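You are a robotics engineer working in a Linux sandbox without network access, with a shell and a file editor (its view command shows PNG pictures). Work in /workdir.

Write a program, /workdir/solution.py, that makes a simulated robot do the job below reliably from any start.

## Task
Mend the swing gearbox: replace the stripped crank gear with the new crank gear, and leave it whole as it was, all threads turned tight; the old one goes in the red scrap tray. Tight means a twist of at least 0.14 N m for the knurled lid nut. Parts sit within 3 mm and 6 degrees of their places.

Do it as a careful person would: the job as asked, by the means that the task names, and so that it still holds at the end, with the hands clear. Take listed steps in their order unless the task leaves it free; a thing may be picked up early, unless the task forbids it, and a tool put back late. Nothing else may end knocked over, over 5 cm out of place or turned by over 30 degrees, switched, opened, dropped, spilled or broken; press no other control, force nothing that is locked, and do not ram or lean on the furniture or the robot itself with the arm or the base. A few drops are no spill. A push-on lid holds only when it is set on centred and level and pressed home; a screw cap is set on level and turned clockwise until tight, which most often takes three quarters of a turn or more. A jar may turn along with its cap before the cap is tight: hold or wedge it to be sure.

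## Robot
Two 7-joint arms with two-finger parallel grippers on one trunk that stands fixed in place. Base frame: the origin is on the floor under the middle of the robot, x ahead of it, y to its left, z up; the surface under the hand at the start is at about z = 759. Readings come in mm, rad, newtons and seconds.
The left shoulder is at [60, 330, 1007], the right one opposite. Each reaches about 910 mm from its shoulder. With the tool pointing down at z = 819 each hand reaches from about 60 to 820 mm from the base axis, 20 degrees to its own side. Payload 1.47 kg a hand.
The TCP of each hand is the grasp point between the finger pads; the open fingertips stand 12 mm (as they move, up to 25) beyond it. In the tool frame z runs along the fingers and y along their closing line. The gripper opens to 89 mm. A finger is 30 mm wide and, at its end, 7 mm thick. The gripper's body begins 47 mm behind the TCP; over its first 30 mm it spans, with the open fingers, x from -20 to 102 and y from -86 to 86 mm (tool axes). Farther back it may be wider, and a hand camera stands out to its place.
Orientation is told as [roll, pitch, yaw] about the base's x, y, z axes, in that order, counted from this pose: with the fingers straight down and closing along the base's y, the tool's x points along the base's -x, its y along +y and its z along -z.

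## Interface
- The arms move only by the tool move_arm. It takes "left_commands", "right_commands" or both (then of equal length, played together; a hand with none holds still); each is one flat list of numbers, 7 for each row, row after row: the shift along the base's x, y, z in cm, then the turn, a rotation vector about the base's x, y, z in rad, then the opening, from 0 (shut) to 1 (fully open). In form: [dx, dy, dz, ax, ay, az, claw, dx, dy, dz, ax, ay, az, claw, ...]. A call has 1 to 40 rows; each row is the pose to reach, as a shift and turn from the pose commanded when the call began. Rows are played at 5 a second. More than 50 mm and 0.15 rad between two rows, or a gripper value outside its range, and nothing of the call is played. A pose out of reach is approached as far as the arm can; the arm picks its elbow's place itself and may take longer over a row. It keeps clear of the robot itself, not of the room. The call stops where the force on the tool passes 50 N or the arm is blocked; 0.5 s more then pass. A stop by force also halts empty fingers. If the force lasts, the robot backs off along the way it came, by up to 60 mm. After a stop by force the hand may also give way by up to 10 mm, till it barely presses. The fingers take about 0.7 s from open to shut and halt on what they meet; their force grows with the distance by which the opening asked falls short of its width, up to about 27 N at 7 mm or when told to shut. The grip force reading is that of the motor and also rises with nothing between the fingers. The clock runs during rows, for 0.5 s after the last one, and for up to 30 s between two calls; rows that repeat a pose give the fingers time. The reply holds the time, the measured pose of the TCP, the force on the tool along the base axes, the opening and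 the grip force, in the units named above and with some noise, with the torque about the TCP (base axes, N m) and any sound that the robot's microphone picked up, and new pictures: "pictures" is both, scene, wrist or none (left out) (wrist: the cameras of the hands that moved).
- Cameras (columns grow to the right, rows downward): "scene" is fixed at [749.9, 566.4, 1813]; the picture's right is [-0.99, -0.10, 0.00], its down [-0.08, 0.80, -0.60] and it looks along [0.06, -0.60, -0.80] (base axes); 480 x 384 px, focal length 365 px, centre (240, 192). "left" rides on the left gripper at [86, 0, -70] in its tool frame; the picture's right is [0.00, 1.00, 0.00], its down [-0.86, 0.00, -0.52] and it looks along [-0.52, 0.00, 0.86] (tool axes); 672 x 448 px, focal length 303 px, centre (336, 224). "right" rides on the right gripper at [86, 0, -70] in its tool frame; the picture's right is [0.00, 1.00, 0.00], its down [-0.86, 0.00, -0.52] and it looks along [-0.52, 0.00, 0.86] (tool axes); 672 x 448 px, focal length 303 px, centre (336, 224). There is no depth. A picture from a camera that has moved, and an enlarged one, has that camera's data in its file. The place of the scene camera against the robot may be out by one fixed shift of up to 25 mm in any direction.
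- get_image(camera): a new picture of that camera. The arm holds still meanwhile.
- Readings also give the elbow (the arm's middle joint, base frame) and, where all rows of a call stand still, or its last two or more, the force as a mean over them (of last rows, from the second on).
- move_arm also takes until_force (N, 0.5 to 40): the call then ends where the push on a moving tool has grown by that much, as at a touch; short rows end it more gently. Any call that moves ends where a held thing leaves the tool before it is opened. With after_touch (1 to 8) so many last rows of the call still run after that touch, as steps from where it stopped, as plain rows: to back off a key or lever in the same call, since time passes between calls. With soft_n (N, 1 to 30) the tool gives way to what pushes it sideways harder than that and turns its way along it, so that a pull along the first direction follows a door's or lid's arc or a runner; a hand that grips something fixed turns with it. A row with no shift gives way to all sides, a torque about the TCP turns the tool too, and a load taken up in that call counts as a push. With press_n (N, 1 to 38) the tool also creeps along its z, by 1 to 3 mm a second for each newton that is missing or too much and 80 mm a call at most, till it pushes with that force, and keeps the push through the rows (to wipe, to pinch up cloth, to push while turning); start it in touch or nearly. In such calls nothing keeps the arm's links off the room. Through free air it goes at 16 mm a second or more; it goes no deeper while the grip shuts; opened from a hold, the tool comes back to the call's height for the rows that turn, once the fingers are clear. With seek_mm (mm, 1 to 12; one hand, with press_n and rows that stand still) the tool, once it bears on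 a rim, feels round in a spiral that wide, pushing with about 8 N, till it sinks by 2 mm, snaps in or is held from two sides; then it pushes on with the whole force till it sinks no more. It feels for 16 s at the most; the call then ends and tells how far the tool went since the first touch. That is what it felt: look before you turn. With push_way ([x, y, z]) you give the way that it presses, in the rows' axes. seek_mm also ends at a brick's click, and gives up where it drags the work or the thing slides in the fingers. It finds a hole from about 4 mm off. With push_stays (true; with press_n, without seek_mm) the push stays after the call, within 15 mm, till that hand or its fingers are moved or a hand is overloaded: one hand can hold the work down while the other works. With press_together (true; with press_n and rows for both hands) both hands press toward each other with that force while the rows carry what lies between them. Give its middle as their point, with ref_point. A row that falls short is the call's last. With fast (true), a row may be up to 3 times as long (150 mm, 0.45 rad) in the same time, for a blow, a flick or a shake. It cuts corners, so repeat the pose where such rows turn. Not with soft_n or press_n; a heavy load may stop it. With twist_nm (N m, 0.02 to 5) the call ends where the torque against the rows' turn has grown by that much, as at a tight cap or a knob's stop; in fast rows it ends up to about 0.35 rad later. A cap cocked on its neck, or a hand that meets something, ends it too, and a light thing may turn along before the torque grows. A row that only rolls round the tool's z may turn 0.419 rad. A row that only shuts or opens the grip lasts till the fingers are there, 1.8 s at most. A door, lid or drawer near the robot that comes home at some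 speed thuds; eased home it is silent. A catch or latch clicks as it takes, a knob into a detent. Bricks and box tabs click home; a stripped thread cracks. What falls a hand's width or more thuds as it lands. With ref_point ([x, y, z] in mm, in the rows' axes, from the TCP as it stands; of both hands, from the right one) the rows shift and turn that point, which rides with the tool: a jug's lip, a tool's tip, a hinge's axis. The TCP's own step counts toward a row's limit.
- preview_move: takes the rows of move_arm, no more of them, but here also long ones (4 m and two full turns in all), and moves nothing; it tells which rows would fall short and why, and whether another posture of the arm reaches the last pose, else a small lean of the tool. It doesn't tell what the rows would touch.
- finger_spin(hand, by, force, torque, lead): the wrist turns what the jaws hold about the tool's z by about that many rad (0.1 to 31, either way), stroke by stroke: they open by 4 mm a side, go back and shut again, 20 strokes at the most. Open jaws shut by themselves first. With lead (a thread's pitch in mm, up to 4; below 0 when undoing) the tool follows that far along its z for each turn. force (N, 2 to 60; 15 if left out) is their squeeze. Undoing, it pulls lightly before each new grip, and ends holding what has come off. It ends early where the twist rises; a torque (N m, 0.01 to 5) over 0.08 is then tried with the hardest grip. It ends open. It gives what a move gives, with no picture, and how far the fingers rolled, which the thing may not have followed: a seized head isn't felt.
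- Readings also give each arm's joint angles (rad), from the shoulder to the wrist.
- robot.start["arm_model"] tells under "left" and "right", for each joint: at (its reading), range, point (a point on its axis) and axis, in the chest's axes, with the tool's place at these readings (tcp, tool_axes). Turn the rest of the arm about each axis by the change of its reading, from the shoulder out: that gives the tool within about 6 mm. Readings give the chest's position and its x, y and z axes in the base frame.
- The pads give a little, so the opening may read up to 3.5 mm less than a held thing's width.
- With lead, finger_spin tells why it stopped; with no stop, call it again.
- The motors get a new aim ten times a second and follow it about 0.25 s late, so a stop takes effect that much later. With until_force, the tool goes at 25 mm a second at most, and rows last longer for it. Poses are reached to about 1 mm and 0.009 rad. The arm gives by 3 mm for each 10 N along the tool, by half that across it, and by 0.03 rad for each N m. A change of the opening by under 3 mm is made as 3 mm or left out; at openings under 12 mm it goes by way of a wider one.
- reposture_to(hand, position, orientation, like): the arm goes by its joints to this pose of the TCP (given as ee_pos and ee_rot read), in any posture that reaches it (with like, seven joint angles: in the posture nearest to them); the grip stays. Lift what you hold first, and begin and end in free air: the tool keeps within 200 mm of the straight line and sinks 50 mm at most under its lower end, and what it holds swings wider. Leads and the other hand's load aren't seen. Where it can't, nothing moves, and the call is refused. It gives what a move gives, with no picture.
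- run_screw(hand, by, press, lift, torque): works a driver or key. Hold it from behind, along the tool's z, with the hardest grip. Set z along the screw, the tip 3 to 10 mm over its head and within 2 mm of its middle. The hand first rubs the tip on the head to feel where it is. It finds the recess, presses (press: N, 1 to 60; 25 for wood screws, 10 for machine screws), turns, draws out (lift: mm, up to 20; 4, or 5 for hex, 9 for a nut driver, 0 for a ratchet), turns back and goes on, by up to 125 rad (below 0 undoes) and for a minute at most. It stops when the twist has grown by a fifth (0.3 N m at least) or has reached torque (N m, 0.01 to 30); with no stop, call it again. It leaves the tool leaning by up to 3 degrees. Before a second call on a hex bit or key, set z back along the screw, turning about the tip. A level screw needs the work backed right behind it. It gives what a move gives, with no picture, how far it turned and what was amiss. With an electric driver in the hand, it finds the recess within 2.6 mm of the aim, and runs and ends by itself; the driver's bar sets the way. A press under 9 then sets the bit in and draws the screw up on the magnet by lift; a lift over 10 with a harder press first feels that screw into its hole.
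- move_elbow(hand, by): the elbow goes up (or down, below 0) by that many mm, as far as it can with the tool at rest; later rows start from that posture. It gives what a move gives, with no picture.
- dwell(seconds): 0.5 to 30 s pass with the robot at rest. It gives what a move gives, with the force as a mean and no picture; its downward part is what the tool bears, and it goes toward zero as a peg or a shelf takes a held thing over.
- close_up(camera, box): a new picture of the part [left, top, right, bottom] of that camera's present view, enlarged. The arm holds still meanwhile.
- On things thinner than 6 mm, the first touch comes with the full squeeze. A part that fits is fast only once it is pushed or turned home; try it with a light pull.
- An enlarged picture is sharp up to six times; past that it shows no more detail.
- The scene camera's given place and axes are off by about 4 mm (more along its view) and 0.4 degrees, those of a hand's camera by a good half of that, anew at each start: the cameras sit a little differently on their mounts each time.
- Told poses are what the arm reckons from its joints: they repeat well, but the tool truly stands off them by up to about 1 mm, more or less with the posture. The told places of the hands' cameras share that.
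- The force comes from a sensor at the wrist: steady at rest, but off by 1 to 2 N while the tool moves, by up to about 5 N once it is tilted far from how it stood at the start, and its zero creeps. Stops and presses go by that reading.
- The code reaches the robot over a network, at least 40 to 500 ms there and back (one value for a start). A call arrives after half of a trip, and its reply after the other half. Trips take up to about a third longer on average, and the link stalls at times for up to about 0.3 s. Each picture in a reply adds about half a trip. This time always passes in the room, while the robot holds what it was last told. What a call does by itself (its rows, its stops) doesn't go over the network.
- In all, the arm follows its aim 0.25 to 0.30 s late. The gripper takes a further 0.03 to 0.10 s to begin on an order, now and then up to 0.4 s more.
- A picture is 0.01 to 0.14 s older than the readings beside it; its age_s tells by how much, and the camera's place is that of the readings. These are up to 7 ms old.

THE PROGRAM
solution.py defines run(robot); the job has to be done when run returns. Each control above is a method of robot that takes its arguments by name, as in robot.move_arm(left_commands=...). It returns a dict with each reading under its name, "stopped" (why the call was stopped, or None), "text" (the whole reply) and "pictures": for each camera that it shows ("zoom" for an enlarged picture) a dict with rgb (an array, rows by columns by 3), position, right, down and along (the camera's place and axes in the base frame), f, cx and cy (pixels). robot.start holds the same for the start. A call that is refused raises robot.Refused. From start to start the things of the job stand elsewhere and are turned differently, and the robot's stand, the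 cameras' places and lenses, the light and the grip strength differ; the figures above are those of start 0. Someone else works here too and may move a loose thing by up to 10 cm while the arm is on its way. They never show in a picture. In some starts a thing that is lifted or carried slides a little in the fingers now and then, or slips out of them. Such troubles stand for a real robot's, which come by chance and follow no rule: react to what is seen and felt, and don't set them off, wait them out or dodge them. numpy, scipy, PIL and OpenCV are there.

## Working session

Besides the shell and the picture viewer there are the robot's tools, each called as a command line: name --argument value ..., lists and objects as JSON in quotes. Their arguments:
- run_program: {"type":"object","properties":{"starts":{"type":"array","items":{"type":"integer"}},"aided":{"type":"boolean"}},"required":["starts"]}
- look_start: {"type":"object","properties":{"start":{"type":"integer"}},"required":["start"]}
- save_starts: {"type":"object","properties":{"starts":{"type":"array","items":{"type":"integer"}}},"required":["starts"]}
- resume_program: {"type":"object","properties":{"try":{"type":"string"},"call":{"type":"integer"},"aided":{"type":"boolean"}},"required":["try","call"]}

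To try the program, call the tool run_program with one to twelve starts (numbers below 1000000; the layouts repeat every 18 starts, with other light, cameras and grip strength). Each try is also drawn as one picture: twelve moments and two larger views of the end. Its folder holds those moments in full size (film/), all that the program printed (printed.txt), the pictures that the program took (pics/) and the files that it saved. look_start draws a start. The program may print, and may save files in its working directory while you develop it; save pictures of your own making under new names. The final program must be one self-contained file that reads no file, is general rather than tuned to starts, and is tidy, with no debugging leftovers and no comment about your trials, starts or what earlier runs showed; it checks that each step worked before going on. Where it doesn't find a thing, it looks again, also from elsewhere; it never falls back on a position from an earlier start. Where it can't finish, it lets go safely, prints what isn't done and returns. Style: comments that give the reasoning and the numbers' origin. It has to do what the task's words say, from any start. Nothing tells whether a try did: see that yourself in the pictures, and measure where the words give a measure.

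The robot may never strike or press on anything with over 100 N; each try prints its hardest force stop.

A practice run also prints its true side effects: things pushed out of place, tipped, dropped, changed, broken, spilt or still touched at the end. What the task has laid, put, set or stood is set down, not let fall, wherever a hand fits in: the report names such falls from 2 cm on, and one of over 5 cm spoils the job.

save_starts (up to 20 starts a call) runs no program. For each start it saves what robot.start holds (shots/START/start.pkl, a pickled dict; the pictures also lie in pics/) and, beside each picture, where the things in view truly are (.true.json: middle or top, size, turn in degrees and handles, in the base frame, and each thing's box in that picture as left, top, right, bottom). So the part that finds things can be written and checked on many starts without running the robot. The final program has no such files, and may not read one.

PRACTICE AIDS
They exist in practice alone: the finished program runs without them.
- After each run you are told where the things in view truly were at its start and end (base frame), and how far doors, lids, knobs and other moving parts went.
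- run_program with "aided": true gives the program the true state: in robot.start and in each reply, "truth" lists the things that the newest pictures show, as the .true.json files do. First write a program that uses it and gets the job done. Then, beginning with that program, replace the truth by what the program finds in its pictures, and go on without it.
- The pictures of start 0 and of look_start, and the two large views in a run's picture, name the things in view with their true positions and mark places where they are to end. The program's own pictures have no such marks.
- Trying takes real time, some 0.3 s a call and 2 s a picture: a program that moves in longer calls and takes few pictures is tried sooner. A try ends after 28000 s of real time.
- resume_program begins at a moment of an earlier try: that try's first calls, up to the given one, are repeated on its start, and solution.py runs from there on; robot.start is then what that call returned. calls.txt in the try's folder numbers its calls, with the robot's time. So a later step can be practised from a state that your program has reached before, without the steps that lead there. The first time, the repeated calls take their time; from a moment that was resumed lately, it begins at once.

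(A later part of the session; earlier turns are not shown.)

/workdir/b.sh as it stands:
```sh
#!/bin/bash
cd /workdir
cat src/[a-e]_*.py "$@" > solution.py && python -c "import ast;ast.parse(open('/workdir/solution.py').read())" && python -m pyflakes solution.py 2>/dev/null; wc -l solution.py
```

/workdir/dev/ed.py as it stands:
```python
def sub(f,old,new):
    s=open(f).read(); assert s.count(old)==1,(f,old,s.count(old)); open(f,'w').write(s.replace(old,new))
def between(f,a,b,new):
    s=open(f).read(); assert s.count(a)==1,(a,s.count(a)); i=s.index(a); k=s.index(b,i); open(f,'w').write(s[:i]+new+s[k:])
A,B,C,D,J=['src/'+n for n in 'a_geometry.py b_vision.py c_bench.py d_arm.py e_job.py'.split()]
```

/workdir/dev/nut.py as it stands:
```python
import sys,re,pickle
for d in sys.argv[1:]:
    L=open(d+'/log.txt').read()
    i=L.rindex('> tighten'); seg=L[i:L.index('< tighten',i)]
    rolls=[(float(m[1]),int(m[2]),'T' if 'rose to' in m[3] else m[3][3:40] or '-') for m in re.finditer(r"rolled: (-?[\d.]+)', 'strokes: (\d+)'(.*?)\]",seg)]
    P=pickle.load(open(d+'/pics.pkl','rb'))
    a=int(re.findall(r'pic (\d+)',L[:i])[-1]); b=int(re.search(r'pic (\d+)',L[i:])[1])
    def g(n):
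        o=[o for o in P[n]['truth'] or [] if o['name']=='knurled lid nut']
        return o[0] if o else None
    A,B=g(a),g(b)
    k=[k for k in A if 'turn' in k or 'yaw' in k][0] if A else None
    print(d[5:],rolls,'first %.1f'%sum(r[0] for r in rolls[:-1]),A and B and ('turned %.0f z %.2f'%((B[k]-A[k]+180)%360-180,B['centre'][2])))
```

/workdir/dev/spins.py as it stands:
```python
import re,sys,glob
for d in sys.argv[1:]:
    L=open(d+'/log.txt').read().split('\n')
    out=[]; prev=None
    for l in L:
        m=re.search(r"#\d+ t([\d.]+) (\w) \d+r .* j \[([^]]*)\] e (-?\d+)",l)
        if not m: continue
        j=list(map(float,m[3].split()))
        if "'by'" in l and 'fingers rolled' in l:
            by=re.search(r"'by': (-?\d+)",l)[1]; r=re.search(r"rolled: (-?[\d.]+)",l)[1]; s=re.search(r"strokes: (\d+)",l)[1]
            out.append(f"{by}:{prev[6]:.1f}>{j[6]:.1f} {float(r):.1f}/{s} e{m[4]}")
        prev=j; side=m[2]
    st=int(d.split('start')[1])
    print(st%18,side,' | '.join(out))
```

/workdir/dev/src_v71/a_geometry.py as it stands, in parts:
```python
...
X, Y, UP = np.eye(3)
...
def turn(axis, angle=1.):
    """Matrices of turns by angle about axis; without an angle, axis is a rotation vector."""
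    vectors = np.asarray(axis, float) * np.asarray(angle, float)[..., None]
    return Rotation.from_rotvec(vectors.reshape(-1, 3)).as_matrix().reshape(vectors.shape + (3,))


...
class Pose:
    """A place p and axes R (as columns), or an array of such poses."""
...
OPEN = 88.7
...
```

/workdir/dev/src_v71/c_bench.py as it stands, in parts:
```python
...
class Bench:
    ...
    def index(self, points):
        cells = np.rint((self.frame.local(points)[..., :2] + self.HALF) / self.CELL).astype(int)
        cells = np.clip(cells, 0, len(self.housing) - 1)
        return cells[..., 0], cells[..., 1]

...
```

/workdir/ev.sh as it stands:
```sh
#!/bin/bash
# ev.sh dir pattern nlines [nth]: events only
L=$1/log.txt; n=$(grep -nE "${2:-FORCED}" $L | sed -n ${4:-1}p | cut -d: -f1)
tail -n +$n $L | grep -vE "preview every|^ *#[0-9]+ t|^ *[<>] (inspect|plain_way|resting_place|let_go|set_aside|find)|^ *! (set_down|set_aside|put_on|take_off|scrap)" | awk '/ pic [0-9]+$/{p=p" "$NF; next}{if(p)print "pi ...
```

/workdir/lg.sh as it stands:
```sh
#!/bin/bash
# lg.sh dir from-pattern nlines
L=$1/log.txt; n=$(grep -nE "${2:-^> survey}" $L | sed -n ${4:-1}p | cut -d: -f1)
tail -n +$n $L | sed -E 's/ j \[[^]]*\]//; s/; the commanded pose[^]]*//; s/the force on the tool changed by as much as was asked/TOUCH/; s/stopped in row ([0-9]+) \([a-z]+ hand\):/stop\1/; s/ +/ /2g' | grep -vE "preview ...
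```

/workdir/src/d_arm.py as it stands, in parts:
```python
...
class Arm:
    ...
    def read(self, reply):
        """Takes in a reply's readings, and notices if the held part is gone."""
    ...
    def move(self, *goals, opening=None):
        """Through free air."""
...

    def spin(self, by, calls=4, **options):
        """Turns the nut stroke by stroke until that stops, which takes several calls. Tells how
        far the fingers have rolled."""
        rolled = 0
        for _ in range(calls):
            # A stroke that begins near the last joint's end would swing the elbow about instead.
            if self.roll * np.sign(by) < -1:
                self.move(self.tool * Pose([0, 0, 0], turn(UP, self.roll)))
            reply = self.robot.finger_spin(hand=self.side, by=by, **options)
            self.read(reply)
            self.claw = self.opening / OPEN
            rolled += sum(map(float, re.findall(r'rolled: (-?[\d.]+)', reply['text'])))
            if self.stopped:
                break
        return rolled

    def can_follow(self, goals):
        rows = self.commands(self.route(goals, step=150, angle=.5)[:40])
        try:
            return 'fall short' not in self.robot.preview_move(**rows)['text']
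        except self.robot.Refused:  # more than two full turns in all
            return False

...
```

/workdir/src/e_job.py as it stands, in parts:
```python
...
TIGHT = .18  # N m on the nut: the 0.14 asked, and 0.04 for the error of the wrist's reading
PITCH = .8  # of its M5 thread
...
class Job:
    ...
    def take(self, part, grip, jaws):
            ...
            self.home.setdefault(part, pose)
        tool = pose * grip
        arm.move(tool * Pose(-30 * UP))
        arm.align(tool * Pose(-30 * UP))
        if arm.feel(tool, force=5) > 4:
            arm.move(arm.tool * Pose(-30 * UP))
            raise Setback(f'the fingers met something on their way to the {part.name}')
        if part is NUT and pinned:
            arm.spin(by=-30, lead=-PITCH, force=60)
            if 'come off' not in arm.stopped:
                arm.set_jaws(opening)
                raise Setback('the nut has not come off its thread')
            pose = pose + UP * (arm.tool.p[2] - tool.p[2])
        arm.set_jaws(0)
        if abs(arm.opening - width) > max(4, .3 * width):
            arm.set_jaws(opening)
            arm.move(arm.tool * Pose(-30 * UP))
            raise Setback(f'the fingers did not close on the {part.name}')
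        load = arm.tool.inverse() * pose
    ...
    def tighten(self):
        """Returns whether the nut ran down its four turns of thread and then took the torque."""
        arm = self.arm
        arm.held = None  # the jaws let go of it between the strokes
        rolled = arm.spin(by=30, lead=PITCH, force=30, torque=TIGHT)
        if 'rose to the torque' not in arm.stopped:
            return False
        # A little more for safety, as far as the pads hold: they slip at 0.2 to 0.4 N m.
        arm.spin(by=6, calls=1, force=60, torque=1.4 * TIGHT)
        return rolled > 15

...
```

```bash
cd /workdir && ./lg.sh runs/097_start9008 "> insert new crank" 48 | cut -c1-190; echo ------; ./ev.sh runs/097_start9005 "> find new crank" 30
```

```text
 > insert new crank gear <[609.8 -35.8 799.6] hd -90 tilt 0.0> 
  #134 t385.8 l 2r <[701.2 95.5 830.7] yaw -165 lean 0> F [-0.6 -0.4 -0.9] w 14.0 e 138 
  #135 t389.1 l 12r <[609.2 -35.7 898.1] yaw -90 lean 0> F [-0.7 -0.3 -0.9] w 13.6 e 181 
   judge inspect new crank gear 0.76 <[610. -36.3 861.7] hd -15 tilt 0.9> ERR [1.24 0.75 1.67] 
  #137 t393.8 l 14r <[608.8 -35.3 860.9] yaw -89 lean 0> F [-0.6 0. -0.1] w 13.6 e 173 {'until_force': 3} 
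  #138 t395.3 l 11r <[608.9 -35.1 856.7] yaw -89 lean 0> F [-0.9 -0.1 -0.2] w 13.6 e 172 {'until_force': 3} ["stop3 TOUCH]
  #139 t396.9 l 9r <[608.6 -35.7 856.2] yaw -89 lean 0> F [-0.8 -1.7 -0.7] w 13.6 e 172 {'until_force': 7} ["stop3 TOUCH]
  #140 t399.9 l 3r <[608.5 -35.7 845.7] yaw -89 lean 0> F [-0.2 -0.5 0.1] w 13.2 e 169 {'press_n': 6, 'seek_mm': 3} ['the left tool went since the first touch: [-0.5, 0.5, -10.4]', 'stop3 it
  #141 t401.3 l 6r <[608.6 -35.6 845.3] yaw -89 lean 0> F [-0.1 -0.4 -0.9] w 13.2 e 169 {'until_force': 3} ["stop3 TOUCH]
  #142 t403.0 l 6r <[608.5 -35.6 844.3] yaw -89 lean 0> F [-0.7 -0.3 -1.4] w 13.2 e 169 {'until_force': 7} ["stop4 TOUCH]
  #143 t404.6 l 5r <[608.7 -35.5 843.3] yaw -89 lean 0> F [-0.7 -0.3 -1.6] w 13.2 e 169 {'until_force': 7} ["stop4 TOUCH]
  #144 t406.1 l 5r <[608.7 -35.4 842.8] yaw -89 lean 0> F [-0.8 0.3 -0.4] w 13.2 e 169 {'until_force': 7} ["stop4 TOUCH]
   judge inspect new crank gear 0.66 <[610.4 -34.3 806.6] hd -14 tilt 3.9> ERR [2.04 0.91 1.57] 
  #146 t409.7 l 8r <[608.8 -36. 863.4] yaw -89 lean 0> F [-0.2 -0.3 -0.5] w 13.2 e 173 {'until_force': 16} 
 ! insert Setback('the new crank gear does not go down on its pin') 
! put_on Setback('the new crank gear does not go down on its pin') 
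> set_aside 
 > resting_place left new crank gear <[-1. 0.9 36.2] yaw -75 lean 4> [28,13] [0. 0. 1.] <[608.8 -36. 863.4] yaw -89 lean 0> 
 < resting_place <[713. 72.4 759.6] hd -15 tilt 0.0> 0.2s 
 > set_down <[713. 72.4 759.6] hd -15 tilt 0.0> 
  #148 t411.5 l 2r <[608.4 -36.2 868.5] yaw -89 lean 0> F [-0.3 -0.6 -1. ] w 13.2 e 175 
  #149 t416.1 l 19r <[712.2 73.3 821.1] yaw -90 lean 4> F [-0.5 0.1 -0.3] w 13.2 e 106 
  #150 t419.0 l 13r <[712.7 73.3 797.5] yaw -90 lean 4> F [-0.2 -0.8 0.2] w 13.2 e 98 {'until_force': 3} ["stop10 TOUCH]
  #151 t420.6 l 5r <[712.7 73.5 797.3] yaw -89 lean 4> F [-0.1 0.2 0.4] w 13.2 e 98 {'until_force': 7} ["stop4 TOUCH]
  > let_go new crank gear <[713. 72.4 759.6] hd -15 tilt 0.0> 
   #152 t422.3 l 3r <[712.7 73.5 797.3] yaw -89 lean 4> F [-0.1 -0.1 -0.8] w 28.4 e 98 
   #153 t423.8 l 2r <[713.4 76.4 842.6] yaw -89 lean 4> F [-0.6 -0.1 -0.6] w 28.4 e 108 
> put_on new crank gear 
 > plain_way new crank gear 
 < plain_way <[ 0. 0. 38.] yaw -60 lean 0> 0.1s 
 > take new crank gear <[ 0. 0. 38.] yaw -60 lean 0> [28,13] 
  #155 t425.8 l 4r <[712.2 72. 841.8] yaw -75 lean 0> F [-0.2 -0.1 -0.3] w 28.4 e 109 
   judge inspect new crank gear 1.38 <[713.4 71.1 759.6] hd -15 tilt 0.0> ERR [1.35 0.12 0.6 ] 
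  #157 t428.2 l 2r <[714. 70.9 827.4] yaw -74 lean 0> F [-0.2 -0.6 -0.8] w 28.4 e 103 
  #158 t429.9 l 4r <[713.7 71.8 828.3] yaw -75 lean 0> F [-0.3 -0.4 0.2] w 28.4 e 105 
  #159 t431.5 l 4r <[713.1 70.5 828. ] yaw -75 lean 0> F [-0.4 0. -0.8] w 28.4 e 105 
  #160 t433.2 l 4r <[714. 71.6 827.5] yaw -74 lean 0> F [-0.4 -0.1 -0.3] w 28.4 e 100 
  #161 t436.3 l 11r <[712.9 71.4 796.8] yaw -75 lean 0> F [ 0. -0.9 -0.3] w 28.4 e 96 {'until_force': 5} 
  #162 t438.1 l 3r <[713.1 71.6 797. ] yaw -75 lean 0> F [-0.3 -0.4 -0.2] w 14.0 e 97 
  #163 t440.0 l 5r <[713.1 71.4 807.6] yaw -75 lean 0> F [-0.1 0. -0.6] w 14.0 e 100 {'until_force': 12} 
 > insert new crank gear <[609.8 -35.8 799.6] hd -90 tilt 0.0> 
  #165 t441.6 l 2r <[713. 71.3 830.5] yaw -75 lean 0> F [-0.2 -0.1 -0.6] w 14.0 e 107 
  #166 t444.5 l 10r <[609.6 -36.5 898. ] yaw -89 lean 0> F [-0.3 -0.2 -0.5] w 14.0 e 178 
   judge inspect new crank gear 0.69 <[610.5 -36.3 860.6] hd -29 tilt 1.2> ERR [ 1.69 -0.41 0.6 ] ALT
  #168 t449.2 l 14r <[609.2 -35.1 861.7] yaw -89 lean 0> F [ 0. -0.3 0. ] w 14.0 e 175 {'until_force': 3} 
  #169 t450.8 l 4r <[608.9 -35.8 862.2] yaw -89 lean 0> F [-0.2 -0.2 -0.3] w 14.0 e 172 
  #170 t452.6 l 4r <[608.5 -36.3 861. ] yaw -90 lean 0> F [-0.2 -0.4 -0.4] w 14.0 e 175 
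  #171 t454.2 l 4r <[609.3 -35.6 862.4] yaw -89 lean 0> F [-0.1 -0.2 -0.4] w 14.0 e 173 
------
pics 6 7 8
recognise new crank gear [477.53 391.85 767.4 ] 0.92 <[468.3 398.2 758.8] hd 53 tilt 0.4> ERR [ 61.27 -52.66 -0.23]
recognise new crank gear [481.28 391.85 767.4 ] 0.94 <[468.3 398.2 758.8] hd 158 tilt 0.5> ERR [ 61.24 -52.68 -0.22]
pics 9 10 11
recognise new crank gear [425.03 436.85 774.9 ] 0.47 <[408.4 450.3 763.1] hd 7 tilt 31.8> ERR [ 8.04 -2.19 2.13]
recognise new crank gear [455.03 406.85 782.4 ] -0.06 <[456.4 404.8 787.2] yaw -135 lean 63> ERR [ 57.67 -38.03 9.41]
pics 12 13 14
recognise new crank gear [511.28 451.85 767.4 ] 0.25 <[511.6 446.9 785.1] hd 25 tilt 79.8> ERR [ 95.33 -12.96 15.38]
recognise new crank gear [481.28 421.85 782.4 ] 0.21 <[493.7 432.5 775.2] hd -149 tilt 57.1> ERR [ 94.46 -10.81 10.3 ]
pics 15 16 17 18 19
recognise new crank gear [410.03 440.6 767.4 ] 1.37 <[407.9 450.3 758.9] hd -130 tilt 0.6> ERR [ 0.72 -0.63 -0.06]
< survey None 102.2s 
> take_off knob 
> take knob <[ 0. 0. 35.] yaw 0 lean 0> [40,22] 
pics 20
judge inspect knob 1.75 <[581. 420.5 833.4] hd -45 tilt 0.0> ERR [ 0.04 -0.53 0.4 ] 
> set_down <[610.4 555.5 759.4] hd -30 tilt 0.0> 
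> take_off lid nut 
> take lid nut <[ 0. 0. 32.] yaw 0 lean 0> [36,21.30] 
pics 21
judge inspect lid nut 1.64 <[541.3 463.3 831.4] hd -45 tilt 0.0> ERR [0.3 0.32 0.4 ] 
> set_down <[534. 564.2 759.4] hd -45 tilt 0.0> 
> take_off lid 
> take lid <[ 0. 0. 26.] yaw 0 lean 0> [72,56] 
pics 22
judge inspect lid 1.49 <[566.9 437.2 815.4] hd -45 tilt 0.0> ERR [-0.06 0.24 0.4 ] 
> set_down <[482.4 360.8 759.4] hd -45 tilt 0.0> 
> take_off worm wheel 
> take worm wheel <[ 0. 0. 42.5] yaw 0 lean 0> [28,13] 
pics 23
```

```bash
cd /workdir && ./ev.sh runs/097_start9011 "> put_on lid $" 60; python dev/spins.py runs/097_*; python dev/nut.py runs/097_*; grep -h "< touch_lid" runs/097*/log.txt | tr '\n' ' '; grep -h -A2 "> measure_gearbox" runs/097*/log.txt | grep "foot_of knob" | sed -E 's/.*ERR//' | tr -d '[]' | awk '{printf "%s ",$3}'
```

```text
> put_on lid 
> take lid <[ 0. 0. 26.] yaw 0 lean 0> [72,56] 
pics 23
judge inspect lid 1.64 <[ 446.9 -159.1 759. ] hd -90 tilt 0.0> ERR [-0.11 -0.12 -0. ] 
> insert lid <[560.3 -92.4 815. ] hd -90 tilt 0.0> 
! insert Setback('it slipped out of the fingers') 
> put_on lid 
pics 24 25 26 27 28 29
recognise lid [ 454. -167.11 767. ] 1.89 <[ 450.1 -161.1 756.7] hd -96 tilt 0.1> ERR [ 0.07 -1.14 -2.28]
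> take lid <[ 0. 0. 26.] yaw 0 lean 0> [72,56] 
pics 30
judge inspect lid 1.58 <[ 450.1 -160.3 759. ] hd -96 tilt 0.0> ERR [ 0.14 -0.33 -0. ] 
> insert lid <[560.3 -92.4 815. ] hd -90 tilt 0.0> 
! insert Setback('it slipped out of the fingers') 
> put_on lid 
pics 31 32 33 34 35 36
recognise lid [ 446. -167.11 767. ] 1.91 <[ 445.5 -160.4 756.8] hd -95 tilt 0.0> ERR [-0.46 -0.42 -2.25]
> take lid <[ 0. 0. 26.] yaw 0 lean 0> [72,56] 
pics 37
judge inspect lid 1.62 <[ 445.6 -160.1 759. ] hd -95 tilt 0.0> ERR [-0.44 -0.08 -0. ] 
> insert lid <[560.3 -92.4 815. ] hd -90 tilt 0.0> 
pics 38
judge inspect lid 1.41 <[560.2 -92.5 860. ] hd -90 tilt 0.4> ERR [ 0.28 -0.51 0.02] 
pics 39
judge inspect lid 1.66 <[560.8 -92.1 814.1] hd -90 tilt 0.6> ERR [ 0.74 -1.05 -0.89] 
< put_on None 22.5s 
> put_on lid nut 
> take lid nut <[ 0. 0. 32.] yaw 0 lean 0> [36,21.30] 
pics 40
judge inspect lid nut 1.52 <[589.8 21.3 759. ] hd -30 tilt 0.0> ERR [-0.25 0.32 -0. ] 
> insert lid nut <[560.1 -55.8 831. ] hd -90 tilt 0.0> 
pics 41
judge inspect lid nut 1.52 <[560.1 -56.4 859.9] hd -90 tilt 1.2> ERR [ 0.25 -0.44 0.89] 
> tighten 
< tighten True 0.1s 
pics 42
judge inspect lid nut 1.55 <[561. -56. 830.6] hd -90 tilt 1.8> ERR [ 0.74 -0.93 -0.42] 
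> put_on knob 
> take knob <[ 0. 0. 35.] yaw 0 lean 0> [40,22] 
pics 43
judge inspect knob 1.89 <[662. -50.4 759. ] hd -90 tilt 0.0> ERR [-0.03 -0.43 -0. ] 
> insert knob <[ 558.5 -114.1 833. ] hd -90 tilt 0.0> 
pics 44
judge inspect knob 1.43 <[ 558.6 -115.2 857.7] hd -90 tilt 1.4> ERR [ 0.92 -1.01 -0.3 ] 
> push_knob 
< push_knob True 0.0s 
pics 45
judge inspect knob 1.75 <[ 558.1 -114. 832.9] hd -90 tilt 0.1> ERR [ 0.1 -1.07 -0.07] 
> scrapped 
pics 46
judge inspect stripped crank gear 1.77 <[474.9 -6.4 763. ] hd -75 tilt 0.0> ERR [-0.13 -0.41 -0.01] 
pics 47
> fit_tray [v] [469.27 -15.48 759. ] [1.35] 
judge fit_tray scrap tray 1.43 <[469.8 -14.9 759. ] hd 78 tilt 0.0> ERR [-0.23 1.08 0.5 ] 
< fit_tray True 0.4s 
< scrapped True 1.0s 
> withdraw right 
2 l -30:0.1>2.8 -15.4/6 e249 | -30:0.1>2.8 -12.2/5 e250 | 30:2.2>-2.9 21.1/7 e233 | 30:-0.2>-0.6 4.3/4 e247 | 6:-0.6>-3.1 6.0/7 e71
3 l -30:0.1>2.7 -15.4/6 e229 | -30:0.2>2.8 -12.2/5 e231 | 30:2.2>-2.8 21.1/7 e206 | 30:-0.2>-0.5 4.3/4 e226 | 6:-0.5>-0.5 0.0/2 e226
4 r -30:-0.1>-2.5 -15.5/6 e228 | -30:-0.2>-2.7 -12.2/5 e224 | 30:-1.1>3.0 20.1/7 e224 | 30:0.2>1.5 5.2/4 e228 | 6:0.1>2.4 6.0/7 e223
5 l -30:0.2>2.6 -15.4/6 e275 | -30:0.1>2.8 -12.2/5 e275 | 30:2.0>-2.8 20.6/7 e273 | 30:-0.1>-0.8 4.6/4 e274 | 6:-0.8>-1.4 0.6/2 e274
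6 l -30:0.1>2.8 -15.4/6 e184 | -30:0.2>2.8 -12.2/5 e186 | 30:2.0>-2.9 20.9/7 e172 | 30:-0.2>-0.8 4.8/4 e188 | 6:-0.8>-1.1 0.0/2 e187
7 l -30:0.1>2.7 -15.4/6 e203 | -30:0.2>2.8 -12.2/5 e204 | 30:2.2>-2.9 21.1/7 e181 | 30:-0.2>-0.6 4.1/4 e200 | 6:-0.6>-0.6 3.0/4 e198
8 l -30:0.1>2.8 -15.4/6 e186 | -30:0.2>2.8 -12.2/5 e188 | 30:2.0>-2.9 20.9/7 e173 | 30:-0.2>-0.8 4.6/4 e190 | 6:-0.8>-1.1 6.0/8 e187
9 r -30:-0.1>-2.4 -15.4/6 e172 | -30:-0.1>-2.7 -12.2/5 e166 | 30:-1.0>2.7 19.7/7 e171 | 30:0.2>1.9 5.1/4 e176 | 6:0.1>0.1 6.0/7 e176
10 r -30:-0.2>-2.5 -15.4/6 e243 | -30:-0.1>-3.0 -12.6/5 e236 | 30:-1.6>3.1 20.8/7 e237 | 30:0.2>0.8 4.5/4 e243 | 6:0.8>0.9 0.0/2 e243
11 r -30:-0.1>-2.6 -15.5/6 e241 | -30:-0.1>-3.0 -12.6/5 e233 | 30:-0.7>2.7 19.5/7 e241 | 30:0.1>0.1 6.0/5 e239 | 6:0.1>0.2 0.0/2 e240
12 r -30:-0.1>-2.6 -15.5/6 e224 | -30:-0.1>-3.0 -12.6/5 e217 | 30:-1.1>3.0 20.1/7 e224 | 30:0.2>1.4 5.2/4 e228 | 6:0.1>-0.5 5.2/7 e228
13 r -30:-0.1>-2.6 -15.5/6 e210 | -30:-0.2>-2.7 -12.2/5 e205 | 30:-1.0>2.8 19.7/7 e212 | 30:0.2>-0.0 6.0/5 e215 | 6:-0.0>0.5 3.5/5 e216
097_start9002 [(21.118, 7, '-'), (4.346, 4, 'T'), (6.004, 7, '-')] first 25.5 turned -30 z 841.00
097_start9003 [(21.118, 7, '-'), (4.294, 4, 'T'), (0.017, 2, 'T')] first 25.4 turned -30 z 841.00
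097_start9004 [(20.071, 7, '-'), (5.219, 4, 'T'), (6.004, 7, '-')] first 25.3 turned -32 z 841.00
097_start9005 [(20.595, 7, '-'), (4.59, 4, 'T'), (0.611, 2, 'T')] first 25.2 turned -30 z 841.00
097_start9006 [(20.944, 7, '-'), (4.8, 4, 'T'), (0.017, 2, 'T')] first 25.7 turned -27 z 841.00
097_start9007 [(21.118, 7, '-'), (4.136, 4, 'T'), (2.985, 4, 'T')] first 25.3 turned -23 z 841.00
097_start9008 [(20.944, 7, '-'), (4.608, 4, 'T'), (6.004, 8, '-')] first 25.6 turned -33 z 841.00
097_start9009 [(19.722, 7, '-'), (5.079, 4, 'T'), (5.952, 7, 'T')] first 24.8 turned -29 z 841.00
097_start9010 [(20.769, 7, '-'), (4.503, 4, 'T'), (0.017, 2, 'T')] first 25.3 turned -29 z 841.00
097_start9011 [(19.548, 7, '-'), (5.969, 5, 'T'), (0.017, 2, 'T')] first 25.5 turned -29 z 841.00
097_start9012 [(20.071, 7, '-'), (5.219, 4, 'T'), (5.166, 7, '-')] first 25.3 turned -32 z 841.00
097_start9013 [(19.722, 7, '-'), (5.969, 5, 'T'), (3.508, 5, 'T')] first 25.7 turned -22 z 841.00
 < touch_lid 1.68 0.1s   < touch_lid -0.53 0.1s   < touch_lid -1.25 0.1s   < touch_lid -0.40 0.1s   < touch_lid -0.85 0.1s   < touch_lid -0.58 0.1s   < touch_lid -0.81 0.1s   < touch_lid -0.37 0.1s   < touch_lid -1.53 0.1s   < touch_lid -0.53 0.1s   < touch_lid -0.49 0.1s   < touch_lid -0.61 0.1s  0.2 -0.4 0.3 0.4 -0.3 1. 0.6 -0.8 0. 0. 0.1 1.1 
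```

```bash
cd /workdir && rm -rf dev/src_v72 && cp -r src dev/src_v72
```

```text
(no output)
```

run_program --starts '[9014,9015,9016,9017,9018,9019,9020,9021,9022,9023,9024,9025]' --aided true

```text
start 9014: the program ran to its end; ended at 684 s after 251 calls; force stops 0; side effects: none; picture: runs/098_start9014/film.png
truly, at the start (base frame, mm): new crank gear middle [571.0, 67.0, 772.0], turned -12.0 degrees; gearbox lid middle [510.0, -92.0, 823.0], turned -90.0 degrees; knurled lid nut middle [510.0, -55.0, 841.0], turned -90.0 degrees; swing knob middle [508.0, -113.0, 847.0], turned -90.0 degrees; swing scrap top [461.0, 63.0, 763.0], turned -78.0 degrees; red scrap tray middle [461.0, 63.0, 771.0], turned -78.0 degrees
truly, at the end (base frame, mm): gearbox lid middle [510.0, -93.0, 823.0], turned -91.0 degrees; knurled lid nut middle [510.0, -55.0, 841.0], turned 7.0 degrees; swing knob middle [508.0, -113.0, 847.0], turned -84.0 degrees; stripped crank gear middle [461.0, 65.0, 776.0], turned -90.0 degrees; swing scrap top [461.0, 63.0, 763.0], turned -78.0 degrees
truly, parts that move: press ram slides from 0 (shut) to 44 (open) mm: -0 at the start, -0 to -0 on the way, -0 at the end
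The gearbox is mended.
calls 251 clock 684.3 cpu 47

start 9015: the program ran to its end; ended at 646 s after 245 calls; force stops 0; side effects: none; picture: runs/098_start9015/film.png
truly, at the start (base frame, mm): new crank gear middle [689.0, -8.0, 772.0], turned 33.0 degrees; gearbox lid middle [660.0, -92.0, 823.0], turned -90.0 degrees; knurled lid nut middle [660.0, -55.0, 841.0], turned -90.0 degrees; swing knob middle [658.0, -113.0, 847.0], turned -90.0 degrees; swing scrap top [568.0, 112.0, 763.0], turned -70.0 degrees; red scrap tray middle [568.0, 112.0, 771.0], turned -70.0 degrees
truly, at the end (base frame, mm): new crank gear middle [658.0, -86.0, 812.0], turned 33.0 degrees; gearbox lid middle [660.0, -92.0, 823.0], turned -90.0 degrees; knurled lid nut middle [660.0, -55.0, 841.0], turned 41.0 degrees; swing knob middle [658.0, -113.0, 847.0], turned -90.0 degrees; stripped crank gear middle [571.0, 106.0, 776.0], turned -90.0 degrees; swing scrap top [568.0, 112.0, 763.0], turned -70.0 degrees
truly, parts that move: press ram slides from 0 (shut) to 44 (open) mm: -0 at the start, -0 to -0 on the way, -0 at the end; press lever turns from 0 (shut) to 115 (open) degrees: -0 at the start, -0 to -0 on the way, -0 at the end
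The gearbox is mended.
calls 245 clock 645.9 cpu 47

start 9016: the program ran to its end; ended at 784 s after 271 calls; force stops 0; side effects: none; picture: runs/098_start9016/film.png
truly, at the start (base frame, mm): new crank gear middle [413.0, -307.0, 772.0], turned -55.0 degrees; gearbox lid middle [510.0, -192.0, 823.0], turned -90.0 degrees; knurled lid nut middle [510.0, -155.0, 841.0], turned -90.0 degrees; swing knob middle [508.0, -213.0, 847.0], turned -90.0 degrees; swing scrap top [605.0, -58.0, 763.0], turned -26.0 degrees; red scrap tray middle [605.0, -58.0, 771.0], turned -26.0 degrees
truly, at the end (base frame, mm): new crank gear middle [508.0, -186.0, 812.0], turned -54.0 degrees; gearbox lid middle [511.0, -191.0, 823.0], turned -90.0 degrees; knurled lid nut middle [510.0, -155.0, 841.0], turned 4.0 degrees; swing knob middle [508.0, -213.0, 847.0], turned -90.0 degrees; stripped crank gear middle [600.0, -59.0, 776.0], turned -75.0 degrees; swing scrap top [605.0, -58.0, 763.0], turned -26.0 degrees
truly, parts that move: press ram slides from 0 (shut) to 44 (open) mm: -0 at the start, -0 to -0 on the way, -0 at the end
fit the worm wheel: the worm wheel is not where it was; trying again
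The gearbox is mended.
calls 271 clock 783.6 cpu 64

start 9017: the program ran to its end; ended at 803 s after 294 calls; force stops 0; side effects: none; picture: runs/098_start9017/film.png
truly, at the start (base frame, mm): new crank gear middle [472.0, -200.0, 772.0], turned -108.0 degrees; gearbox lid middle [560.0, -192.0, 823.0], turned -90.0 degrees; knurled lid nut middle [560.0, -155.0, 841.0], turned -90.0 degrees; swing knob middle [558.0, -213.0, 847.0], turned -90.0 degrees; swing scrap top [532.0, -52.0, 763.0], turned -83.0 degrees; red scrap tray middle [532.0, -52.0, 771.0], turned -83.0 degrees
truly, at the end (base frame, mm): new crank gear middle [558.0, -186.0, 812.0], turned -105.0 degrees; gearbox lid middle [560.0, -192.0, 823.0], turned -90.0 degrees; knurled lid nut middle [560.0, -155.0, 841.0], turned -21.0 degrees; swing knob middle [558.0, -213.0, 847.0], turned -90.0 degrees; stripped crank gear middle [534.0, -58.0, 776.0], turned -90.0 degrees; swing scrap top [532.0, -52.0, 763.0], turned -83.0 degrees
truly, parts that move: press ram slides from 0 (shut) to 44 (open) mm: -0 at the start, -0 to -0 on the way, -0 at the end; press lever turns from 0 (shut) to 115 (open) degrees: -0 at the start, -0 to -0 on the way, -0 at the end
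fit the new crank gear: the fingers did not close on the new crank gear; trying again
The gearbox is mended.
calls 294 clock 802.5 cpu 64

start 9018: the program ran to its end; ended at 645 s after 235 calls; force stops 0; side effects: none; picture: runs/098_start9018/film.png
truly, at the start (base frame, mm): new crank gear middle [647.0, 138.0, 772.0], turned 40.0 degrees; gearbox lid middle [610.0, -42.0, 823.0], turned -90.0 degrees; knurled lid nut middle [610.0, -5.0, 841.0], turned -90.0 degrees; swing knob middle [608.0, -63.0, 847.0], turned -90.0 degrees; swing scrap top [505.0, 47.0, 763.0], turned -92.0 degrees; red scrap tray middle [505.0, 47.0, 771.0], turned -92.0 degrees
truly, at the end (base frame, mm): gearbox lid middle [610.0, -42.0, 823.0], turned -90.0 degrees; knurled lid nut middle [610.0, -5.0, 841.0], turned 23.0 degrees; swing knob middle [608.0, -63.0, 847.0], turned -90.0 degrees; stripped crank gear middle [509.0, 48.0, 776.0], turned -90.0 degrees; swing scrap top [505.0, 47.0, 763.0], turned -92.0 degrees
truly, parts that move: press ram slides from 0 (shut) to 44 (open) mm: -0 at the start, -0 to -0 on the way, -0 at the end
The gearbox is mended.
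calls 235 clock 644.4 cpu 47

start 9019: the program ran to its end; ended at 697 s after 267 calls; force stops 0; side effects: none; picture: runs/098_start9019/film.png
truly, at the start (base frame, mm): new crank gear middle [674.0, 16.0, 772.0], turned -141.0 degrees; gearbox lid middle [610.0, -142.0, 823.0], turned -90.0 degrees; knurled lid nut middle [610.0, -105.0, 841.0], turned -90.0 degrees; swing knob middle [608.0, -163.0, 847.0], turned -90.0 degrees; swing scrap top [511.0, -113.0, 763.0], turned -101.0 degrees; red scrap tray middle [511.0, -113.0, 771.0], turned -101.0 degrees
truly, at the end (base frame, mm): new crank gear middle [608.0, -136.0, 812.0], turned -139.0 degrees; gearbox lid middle [611.0, -141.0, 823.0], turned -90.0 degrees; knurled lid nut middle [610.0, -105.0, 841.0], turned -21.0 degrees; swing knob middle [608.0, -163.0, 847.0], turned -90.0 degrees; stripped crank gear middle [516.0, -108.0, 776.0], turned -75.0 degrees; swing scrap top [511.0, -113.0, 763.0], turned -101.0 degrees
truly, parts that move: press ram slides from 0 (shut) to 44 (open) mm: -0 at the start, -0 to -0 on the way, -0 at the end; press lever turns from 0 (shut) to 115 (open) degrees: -0 at the start, -0 to -0 on the way, -0 at the end
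fit the worm wheel: the worm wheel is not where it was; trying again
The gearbox is mended.
calls 267 clock 696.8 cpu 65

start 9020: the program ran to its end; ended at 606 s after 242 calls; force stops 0; side effects: none; picture: runs/098_start9020/film.png
truly, at the start (base frame, mm): new crank gear middle [439.0, -19.0, 772.0], turned 96.0 degrees; gearbox lid middle [510.0, -42.0, 823.0], turned -90.0 degrees; knurled lid nut middle [510.0, -5.0, 841.0], turned -90.0 degrees; swing knob middle [508.0, -63.0, 847.0], turned -90.0 degrees; swing scrap top [484.0, 135.0, 763.0], turned -69.0 degrees; red scrap tray middle [484.0, 135.0, 771.0], turned -69.0 degrees
truly, at the end (base frame, mm): gearbox lid middle [510.0, -42.0, 823.0], turned -90.0 degrees; knurled lid nut middle [510.0, -5.0, 841.0], turned 10.0 degrees; swing knob middle [508.0, -63.0, 847.0], turned -90.0 degrees; stripped crank gear middle [489.0, 124.0, 776.0], turned -89.0 degrees; swing scrap top [484.0, 134.0, 763.0], turned -69.0 degrees
truly, parts that move: press ram slides from 0 (shut) to 44 (open) mm: -0 at the start, -0 to -0 on the way, -0 at the end; press lever turns from 0 (shut) to 115 (open) degrees: -0 at the start, -0 to -0 on the way, -0 at the end
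The gearbox is mended.
calls 242 clock 606.1 cpu 46

start 9021: the program ran to its end; ended at 1013 s after 277 calls; force stops 0; side effects: none; picture: runs/098_start9021/film.png
truly, at the start (base frame, mm): new crank gear middle [597.0, 90.0, 772.0], turned 138.0 degrees; gearbox lid middle [510.0, -92.0, 823.0], turned -90.0 degrees; knurled lid nut middle [510.0, -55.0, 841.0], turned -90.0 degrees; swing knob middle [508.0, -113.0, 847.0], turned -90.0 degrees; swing scrap top [502.0, 58.0, 763.0], turned 92.0 degrees; red scrap tray middle [502.0, 58.0, 771.0], turned 92.0 degrees
truly, at the end (base frame, mm): gearbox lid middle [510.0, -92.0, 823.0], turned -90.0 degrees; knurled lid nut middle [510.0, -55.0, 841.0], turned 92.0 degrees; swing knob middle [508.0, -113.0, 847.0], turned -89.0 degrees; stripped crank gear middle [505.0, 45.0, 776.0], turned -90.0 degrees; swing scrap top [502.0, 58.0, 763.0], turned 92.0 degrees
truly, parts that move: press ram slides from 0 (shut) to 44 (open) mm: -0 at the start, -0 to -0 on the way, -0 at the end
screw the lid nut tight: the arm was stopped: out of reach; trying again
The gearbox is mended.
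calls 277 clock 1012.6 cpu 48

start 9022: the program ran to its end; ended at 726 s after 251 calls; force stops 0; side effects: none; picture: runs/098_start9022/film.png
truly, at the start (base frame, mm): new crank gear middle [519.0, -99.0, 772.0], turned -85.0 degrees; gearbox lid middle [610.0, -142.0, 823.0], turned -90.0 degrees; knurled lid nut middle [610.0, -105.0, 841.0], turned -90.0 degrees; swing knob middle [608.0, -163.0, 847.0], turned -90.0 degrees; swing scrap top [572.0, 39.0, 763.0], turned 8.0 degrees; red scrap tray middle [572.0, 39.0, 771.0], turned 8.0 degrees
truly, at the end (base frame, mm): new crank gear middle [608.0, -136.0, 812.0], turned -87.0 degrees; gearbox lid middle [611.0, -142.0, 823.0], turned -90.0 degrees; knurled lid nut middle [610.0, -105.0, 841.0], turned -39.0 degrees; swing knob middle [608.0, -163.0, 847.0], turned -90.0 degrees; stripped crank gear middle [584.0, 40.0, 776.0], turned -90.0 degrees; swing scrap top [572.0, 39.0, 763.0], turned 8.0 degrees
truly, parts that move: press ram slides from 0 (shut) to 44 (open) mm: -0 at the start, -0 to -0 on the way, -0 at the end
The gearbox is mended.
calls 251 clock 725.6 cpu 47

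start 9023: the program ran to its end; ended at 715 s after 254 calls; force stops 0; side effects: none; picture: runs/098_start9023/film.png
truly, at the start (base frame, mm): new crank gear middle [468.0, 399.0, 772.0], turned 22.0 degrees; gearbox lid middle [567.0, 437.0, 823.0], turned -45.0 degrees; knurled lid nut middle [541.0, 463.0, 841.0], turned -45.0 degrees; swing knob middle [581.0, 421.0, 847.0], turned -45.0 degrees; swing scrap top [428.0, 561.0, 763.0], turned 173.0 degrees; red scrap tray middle [428.0, 561.0, 771.0], turned 173.0 degrees
truly, at the end (base frame, mm): gearbox lid middle [568.0, 437.0, 823.0], turned -45.0 degrees; knurled lid nut middle [541.0, 463.0, 841.0], turned 64.0 degrees; swing knob middle [581.0, 421.0, 847.0], turned -45.0 degrees; stripped crank gear middle [433.0, 560.0, 776.0], turned -45.0 degrees; swing scrap top [428.0, 561.0, 763.0], turned 173.0 degrees; red scrap tray middle [428.0, 561.0, 771.0], turned 173.0 degrees
truly, parts that move: press ram slides from 0 (shut) to 44 (open) mm: -0 at the start, -0 to -0 on the way, -0 at the end
The gearbox is mended.
calls 254 clock 714.7 cpu 46

start 9024: the program ran to its end; ended at 755 s after 284 calls; force stops 0; side effects: none; picture: runs/098_start9024/film.png
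truly, at the start (base frame, mm): new crank gear middle [515.0, 15.0, 772.0], turned -98.0 degrees; gearbox lid middle [610.0, -42.0, 823.0], turned -90.0 degrees; knurled lid nut middle [610.0, -5.0, 841.0], turned -90.0 degrees; swing knob middle [608.0, -63.0, 847.0], turned -90.0 degrees; swing scrap top [604.0, 146.0, 763.0], turned -51.0 degrees; red scrap tray middle [604.0, 146.0, 771.0], turned -51.0 degrees
truly, at the end (base frame, mm): gearbox lid middle [611.0, -42.0, 823.0], turned -90.0 degrees; knurled lid nut middle [610.0, -5.0, 841.0], turned 23.0 degrees; swing knob middle [608.0, -63.0, 847.0], turned -90.0 degrees; stripped crank gear middle [603.0, 147.0, 776.0], turned -90.0 degrees; swing scrap top [604.0, 146.0, 763.0], turned -51.0 degrees
truly, parts that move: press ram slides from 0 (shut) to 44 (open) mm: -0 at the start, -0 to -0 on the way, -0 at the end
fit the lid: it slipped out of the fingers; trying again
The gearbox is mended.
calls 284 clock 754.8 cpu 69

start 9025: the program ran to its end; ended at 675 s after 241 calls; force stops 0; side effects: none; picture: runs/098_start9025/film.png
truly, at the start (base frame, mm): new crank gear middle [633.0, 100.0, 772.0], turned 24.0 degrees; gearbox lid middle [560.0, -92.0, 823.0], turned -90.0 degrees; knurled lid nut middle [560.0, -55.0, 841.0], turned -90.0 degrees; swing knob middle [558.0, -113.0, 847.0], turned -90.0 degrees; swing scrap top [501.0, 35.0, 763.0], turned -87.0 degrees; red scrap tray middle [501.0, 35.0, 771.0], turned -87.0 degrees
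truly, at the end (base frame, mm): gearbox lid middle [560.0, -92.0, 823.0], turned -90.0 degrees; knurled lid nut middle [560.0, -55.0, 841.0], turned 10.0 degrees; swing knob middle [558.0, -113.0, 847.0], turned -90.0 degrees; stripped crank gear middle [504.0, 30.0, 776.0], turned -91.0 degrees; swing scrap top [501.0, 35.0, 763.0], turned -87.0 degrees
truly, parts that move: press ram slides from 0 (shut) to 44 (open) mm: -0 at the start, -0 to -0 on the way, -0 at the end
The gearbox is mended.
calls 241 clock 674.6 cpu 46
```

```bash
cd /workdir && n=$(grep -n "> tighten" runs/098_start9021/log.txt | head -1 | cut -d: -f1); tail -n +$((n-3)) runs/098_start9021/log.txt | grep -v "preview every" | head -26 | cut -c1-330; python dev/spins.py runs/098_*
```

```text
  #205 t502.2 l 7r <[510.2 -53.5 876.6] yaw -90 lean 0> F [-0.1  0.5 -0.8] w 22.0 j [ 0.84  0.49 -0.16  1.64  0.09  1.01  2.21] e 233 {'until_force': 3} 
  #206 t504.2 l 7r <[509.8 -53.7 866.7] yaw -90 lean 0> F [-0.1  0.  -0.1] w 22.0 j [ 0.84  0.51 -0.16  1.66  0.09  0.98  2.21] e 231 {'until_force': 3} ["stopped in row 6 (left hand): the force on the tool changed by as much as was asked; the commanded pose now lies on the row's line, as far along as the tool got"]
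  #207 t505.7 l 3r <[509.8 -53.6 866.6] yaw -90 lean 0> F [-0.1  0.1 -0.1] w 22.0 j [ 0.84  0.51 -0.16  1.66  0.1   0.98  2.21] e 231 {'until_force': 7} ["stopped in row 3 (left hand): the force on the tool changed by as much as was asked; the commanded pose now lies on the row's line, as far along as the tool got"]
 > tighten 
  #208 t570.3 l 0r <[510.6 -55.  864.5] yaw -41 lean 1> F [ 0.   0.5 -0.9] w 32.8 j [ 0.08  0.65  0.79  1.64 -0.51  1.05 -2.83] e 210 {'by': 30, 'lead': 0.8, 'force': 30, 'torque': 0.18} ['fingers rolled: 21.118', 'strokes: 7']
  #209 t575.5 l 22r <[509.8 -55.5 864.4] yaw 122 lean 1> F [ 0.6  0.3 -0.4] w 32.8 j [ 0.47  0.52  0.29  1.66 -0.16  0.97 -0.21] e 229  
  #210 t601.2 l 0r <[510.2 -54.5 863.3] yaw 104 lean 1> F [-0.1  0.4 -0.8] w 32.8 j [ 0.42  0.53  0.34  1.66 -0.19  0.98 -0.5 ] e 228 {'by': 30, 'lead': 0.8, 'force': 30, 'torque': 0.18} ['fingers rolled: 4.311', 'strokes: 4', 'stopped: the twist at the wrist rose to the torque asked for']
  #211 t648.5 l 0r <[509.4 -53.  865.8] yaw -74 lean 1> F [ 0.4  0.1 -0.8] w 32.8 j [-0.19  1.55  1.82  1.56 -1.54  1.81 -3.06] e 20 {'by': 6, 'force': 60, 'torque': 0.252} ['fingers rolled: 6.004', 'strokes: 6']
 < tighten True 0.1s 
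 > let_go lid nut <[509.5 -53.8 831.4] hd -90 tilt 0.0> 
  #212 t649.9 l 3r <[509.5 -53.  865.7] yaw -74 lean 1> F [ 0.2 -0.1 -0.5] w 35.6 j [-0.19  1.55  1.82  1.56 -1.54  1.81 -3.06] e 20  
  #213 t651.0 l 2r <[510.3 -51.9 875.5] yaw -74 lean 1> F [ 0.2  0.4 -0.3] w 35.6 j [-0.19  1.53  1.83  1.55 -1.53  1.82 -3.06] e 25  ['left hand out of reach, approached as far as the arm can: row 1 (row 1: joint 7 at its end (1 is at the shoulder); short by 35.0 mm and 0.0 rad)']
 ! let_go Setback('the arm was stopped: out of reach') 
! put_on Setback('the arm was stopped: out of reach') 
> put_on lid nut 
 > plain_way lid nut 
 < plain_way <[ 0.  0. 32.] yaw 0 lean 0> 0.0s 
 > take lid nut <[ 0.  0. 32.] yaw 0 lean 0> [36,21.30] 
  #214 t652.1 l 0r <[510.3 -52.1 875.9] yaw -74 lean 1> F [ 0.1  0.1 -0.5] w 35.6 j [-0.19  1.53  1.83  1.55 -1.53  1.82 -3.06] e 26 {'by': 200} ['left hand out of reach, approached as far as the arm can: row 1']
  #216 t662.1 l 40r <[509.7 -52.1 905.1] yaw -136 lean 0> F [ 0.1  0.1 -0.1] w 35.6 j [-0.19  1.38  1.76  1.51 -1.39  1.76  2.14] e 65  
  #217 t664.5 l 8r <[509.9 -54.2 908.4] yaw -90 lean 0> F [ 0.2  0.  -0.5] w 35.6 j [-0.18  1.34  1.72  1.5  -1.35  1.74  2.92] e 75  
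  > inspect lid nut <[509.5 -53.8 831.4] hd -90 tilt 0.0> [8,8,0] [2,2,0,0,0,0.05] 
   #218 pic 28
   judge inspect lid nut 1.43 <[509.8 -53.6 831.4] hd -90 tilt 0.0> ERR [-0.16  1.43  0.4 ] 
  < inspect <[509.8 -53.6 831.4] hd -90 tilt 0.0> 0.5s ERR [-0.16  1.43  0.4 ]
  #219 t666.6 l 2r <[509.9 -53.5 893.3] yaw -90 lean 0> F [ 0.2  0.4 -0.3] w 35.6 j [-0.19  1.35  1.7   1.52 -1.36  1.71  2.93] e 70  
14 l -30:0.1>2.8 -15.4/6 e229 | -30:0.2>2.8 -12.2/5 e230 | 30:2.2>-2.8 21.1/7 e210 | 30:-0.2>-0.6 4.3/4 e228 | 6:-0.6>-0.3 6.0/4 e228
15 r -30:-0.1>-2.6 -15.5/6 e171 | -30:-0.2>-2.7 -12.2/5 e167 | 30:-1.0>2.9 19.9/7 e170 | 30:0.2>1.7 5.1/4 e176 | 6:0.1>-0.1 6.0/4 e177
16 r -30:-1.0>-3.1 -14.8/6 e252 | -30:-0.3>-3.0 -12.4/5 e260 | 30:-1.1>2.7 19.5/7 e279 | 30:0.0>-0.2 5.8/5 e279 | 6:-0.2>-0.1 0.0/2 e279
17 r -30:-0.8>-2.9 -14.7/6 e235 | -30:-0.2>-3.1 -12.4/5 e248 | 30:-1.1>2.8 19.7/7 e262 | 30:0.1>0.1 6.0/5 e263 | 6:0.1>0.3 0.0/2 e262
0 l -30:0.1>2.8 -15.4/6 e185 | -30:0.2>2.8 -12.2/5 e189 | 30:2.0>-2.8 20.9/7 e175 | 30:-0.2>-0.9 4.8/4 e189 | 6:-0.9>-1.0 0.0/2 e188
1 r -30:-0.7>-2.9 -14.7/6 e197 | -30:-0.2>-2.9 -12.2/5 e212 | 30:-1.1>3.0 20.1/7 e225 | 30:0.2>1.6 5.4/4 e228 | 6:0.1>2.9 6.0/7 e222
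2 l -30:0.1>2.7 -15.4/6 e249 | -30:0.1>2.8 -12.2/5 e251 | 30:2.2>-2.9 21.1/7 e232 | 30:-0.2>-0.6 4.3/4 e247 | 6:-0.6>-0.7 0.0/2 e246
3 l -30:0.1>2.7 -15.4/6 e230 | -30:0.2>2.8 -12.2/5 e231 | 30:2.2>-2.8 21.1/7 e210 | 30:-0.2>-0.5 4.3/4 e228 | 6:-0.5>-3.1 6.0/6 e20 | -30:0.0>2.1 -15.2/7 e229 | -30:0.1>2.6 -12.2/5 e235 | 30:2.3>-2.8 21.1/7 e209 | 30:-0.2>-0.7 4.3/4 e228 | 6:-0.7>-0.8 4.2/4 e227
4 r -30:-0.1>-2.6 -15.5/6 e223 | -30:-0.2>-2.9 -12.4/5 e219 | 30:-1.1>3.0 20.1/7 e226 | 30:0.2>1.5 5.4/4 e229 | 6:0.1>2.9 6.0/4 e222
5 l -30:0.1>2.7 -15.4/6 e273 | -30:0.1>2.8 -12.2/5 e274 | 30:2.0>-2.8 20.6/7 e275 | 30:-0.1>-1.2 5.0/4 e274 | 6:-0.0>0.2 6.0/4 e273
6 l -30:0.1>2.9 -15.4/6 e182 | -30:0.2>2.9 -12.2/5 e191 | 30:2.0>-2.9 20.9/7 e172 | 30:-0.2>-0.9 4.7/4 e187 | 6:-0.9>-1.1 0.0/2 e186
7 l -30:0.2>2.8 -15.4/6 e202 | -30:0.2>2.8 -12.2/5 e204 | 30:2.1>-2.9 21.1/7 e183 | 30:-0.2>-0.5 4.2/4 e202 | 6:-0.5>0.2 6.0/8 e203
```

```bash
cd /workdir && cat > /tmp/e.py <<'E'
exec(open('dev/ed.py').read())
s=open(D).read()
a=s.index('    def spin(self, by'); b=s.index('    def can_follow(')
s=s[:a]+'''    def unroll(self, by):
        """Rolls the wrist back to its middle if a turn of this sense would bring it to its end.
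        There a stroke would swing the elbow about instead, and even a lift can fall short."""
        if self.roll * np.sign(by) < -1:
            self.move(self.tool * Pose([0, 0, 0], turn(UP, self.roll)))

    def spin(self, by, calls=4, **options):
        """Turns the nut stroke by stroke until that stops, which takes several calls. Tells how
        far the fingers have rolled, and why they stopped."""
        rolled = 0
        self.unroll(by)
        for _ in range(calls):
            reply = self.robot.finger_spin(hand=self.side, by=by, **options)
            self.read(reply)
            rolled += sum(map(float, re.findall(r'rolled: (-?[\\d.]+)', reply['text'])))
            why = self.stopped
            self.claw = 0 if 'still held' in why else self.opening / OPEN
            self.unroll(by)
            if why:
                break
        return rolled, why

'''+s[b:]
open(D,'w').write(s)
sub(J,"""            arm.spin(by=-30, lead=-PITCH, force=60)
            if 'come off' not in arm.stopped:
""","""            _, why = arm.spin(by=-30, lead=-PITCH, force=60)
            if 'come off' not in why:
""")
sub(J,"""        rolled = arm.spin(by=30, lead=PITCH, force=30, torque=TIGHT)
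        if 'rose to the torque' not in arm.stopped:
""","""        rolled, why = arm.spin(by=30, lead=PITCH, force=30, torque=TIGHT)
        if 'rose to the torque' not in why:
""")
sub(J,"arm.spin(by=6, calls=1,","arm.spin(by=2, calls=1,")
E
python /tmp/e.py; ./b.sh dev/hook.py; awk 'length>100' src/*.py; grep -h -o "stopped: it has come off[^']*" runs/09*/log.txt | sort | uniq -c; grep -h -E "'by': -?(30|6)" runs/0[6-9]*/log.txt | grep -o "stopped: [^']*" | sort | uniq -c
```

```text
1998 solution.py
     29 stopped: it has come off its thread and is still held
    119 stopped: it has come off its thread and is still held
      1 stopped: the arm has no room for the strokes
    166 stopped: the twist at the wrist rose to the torque asked for
```

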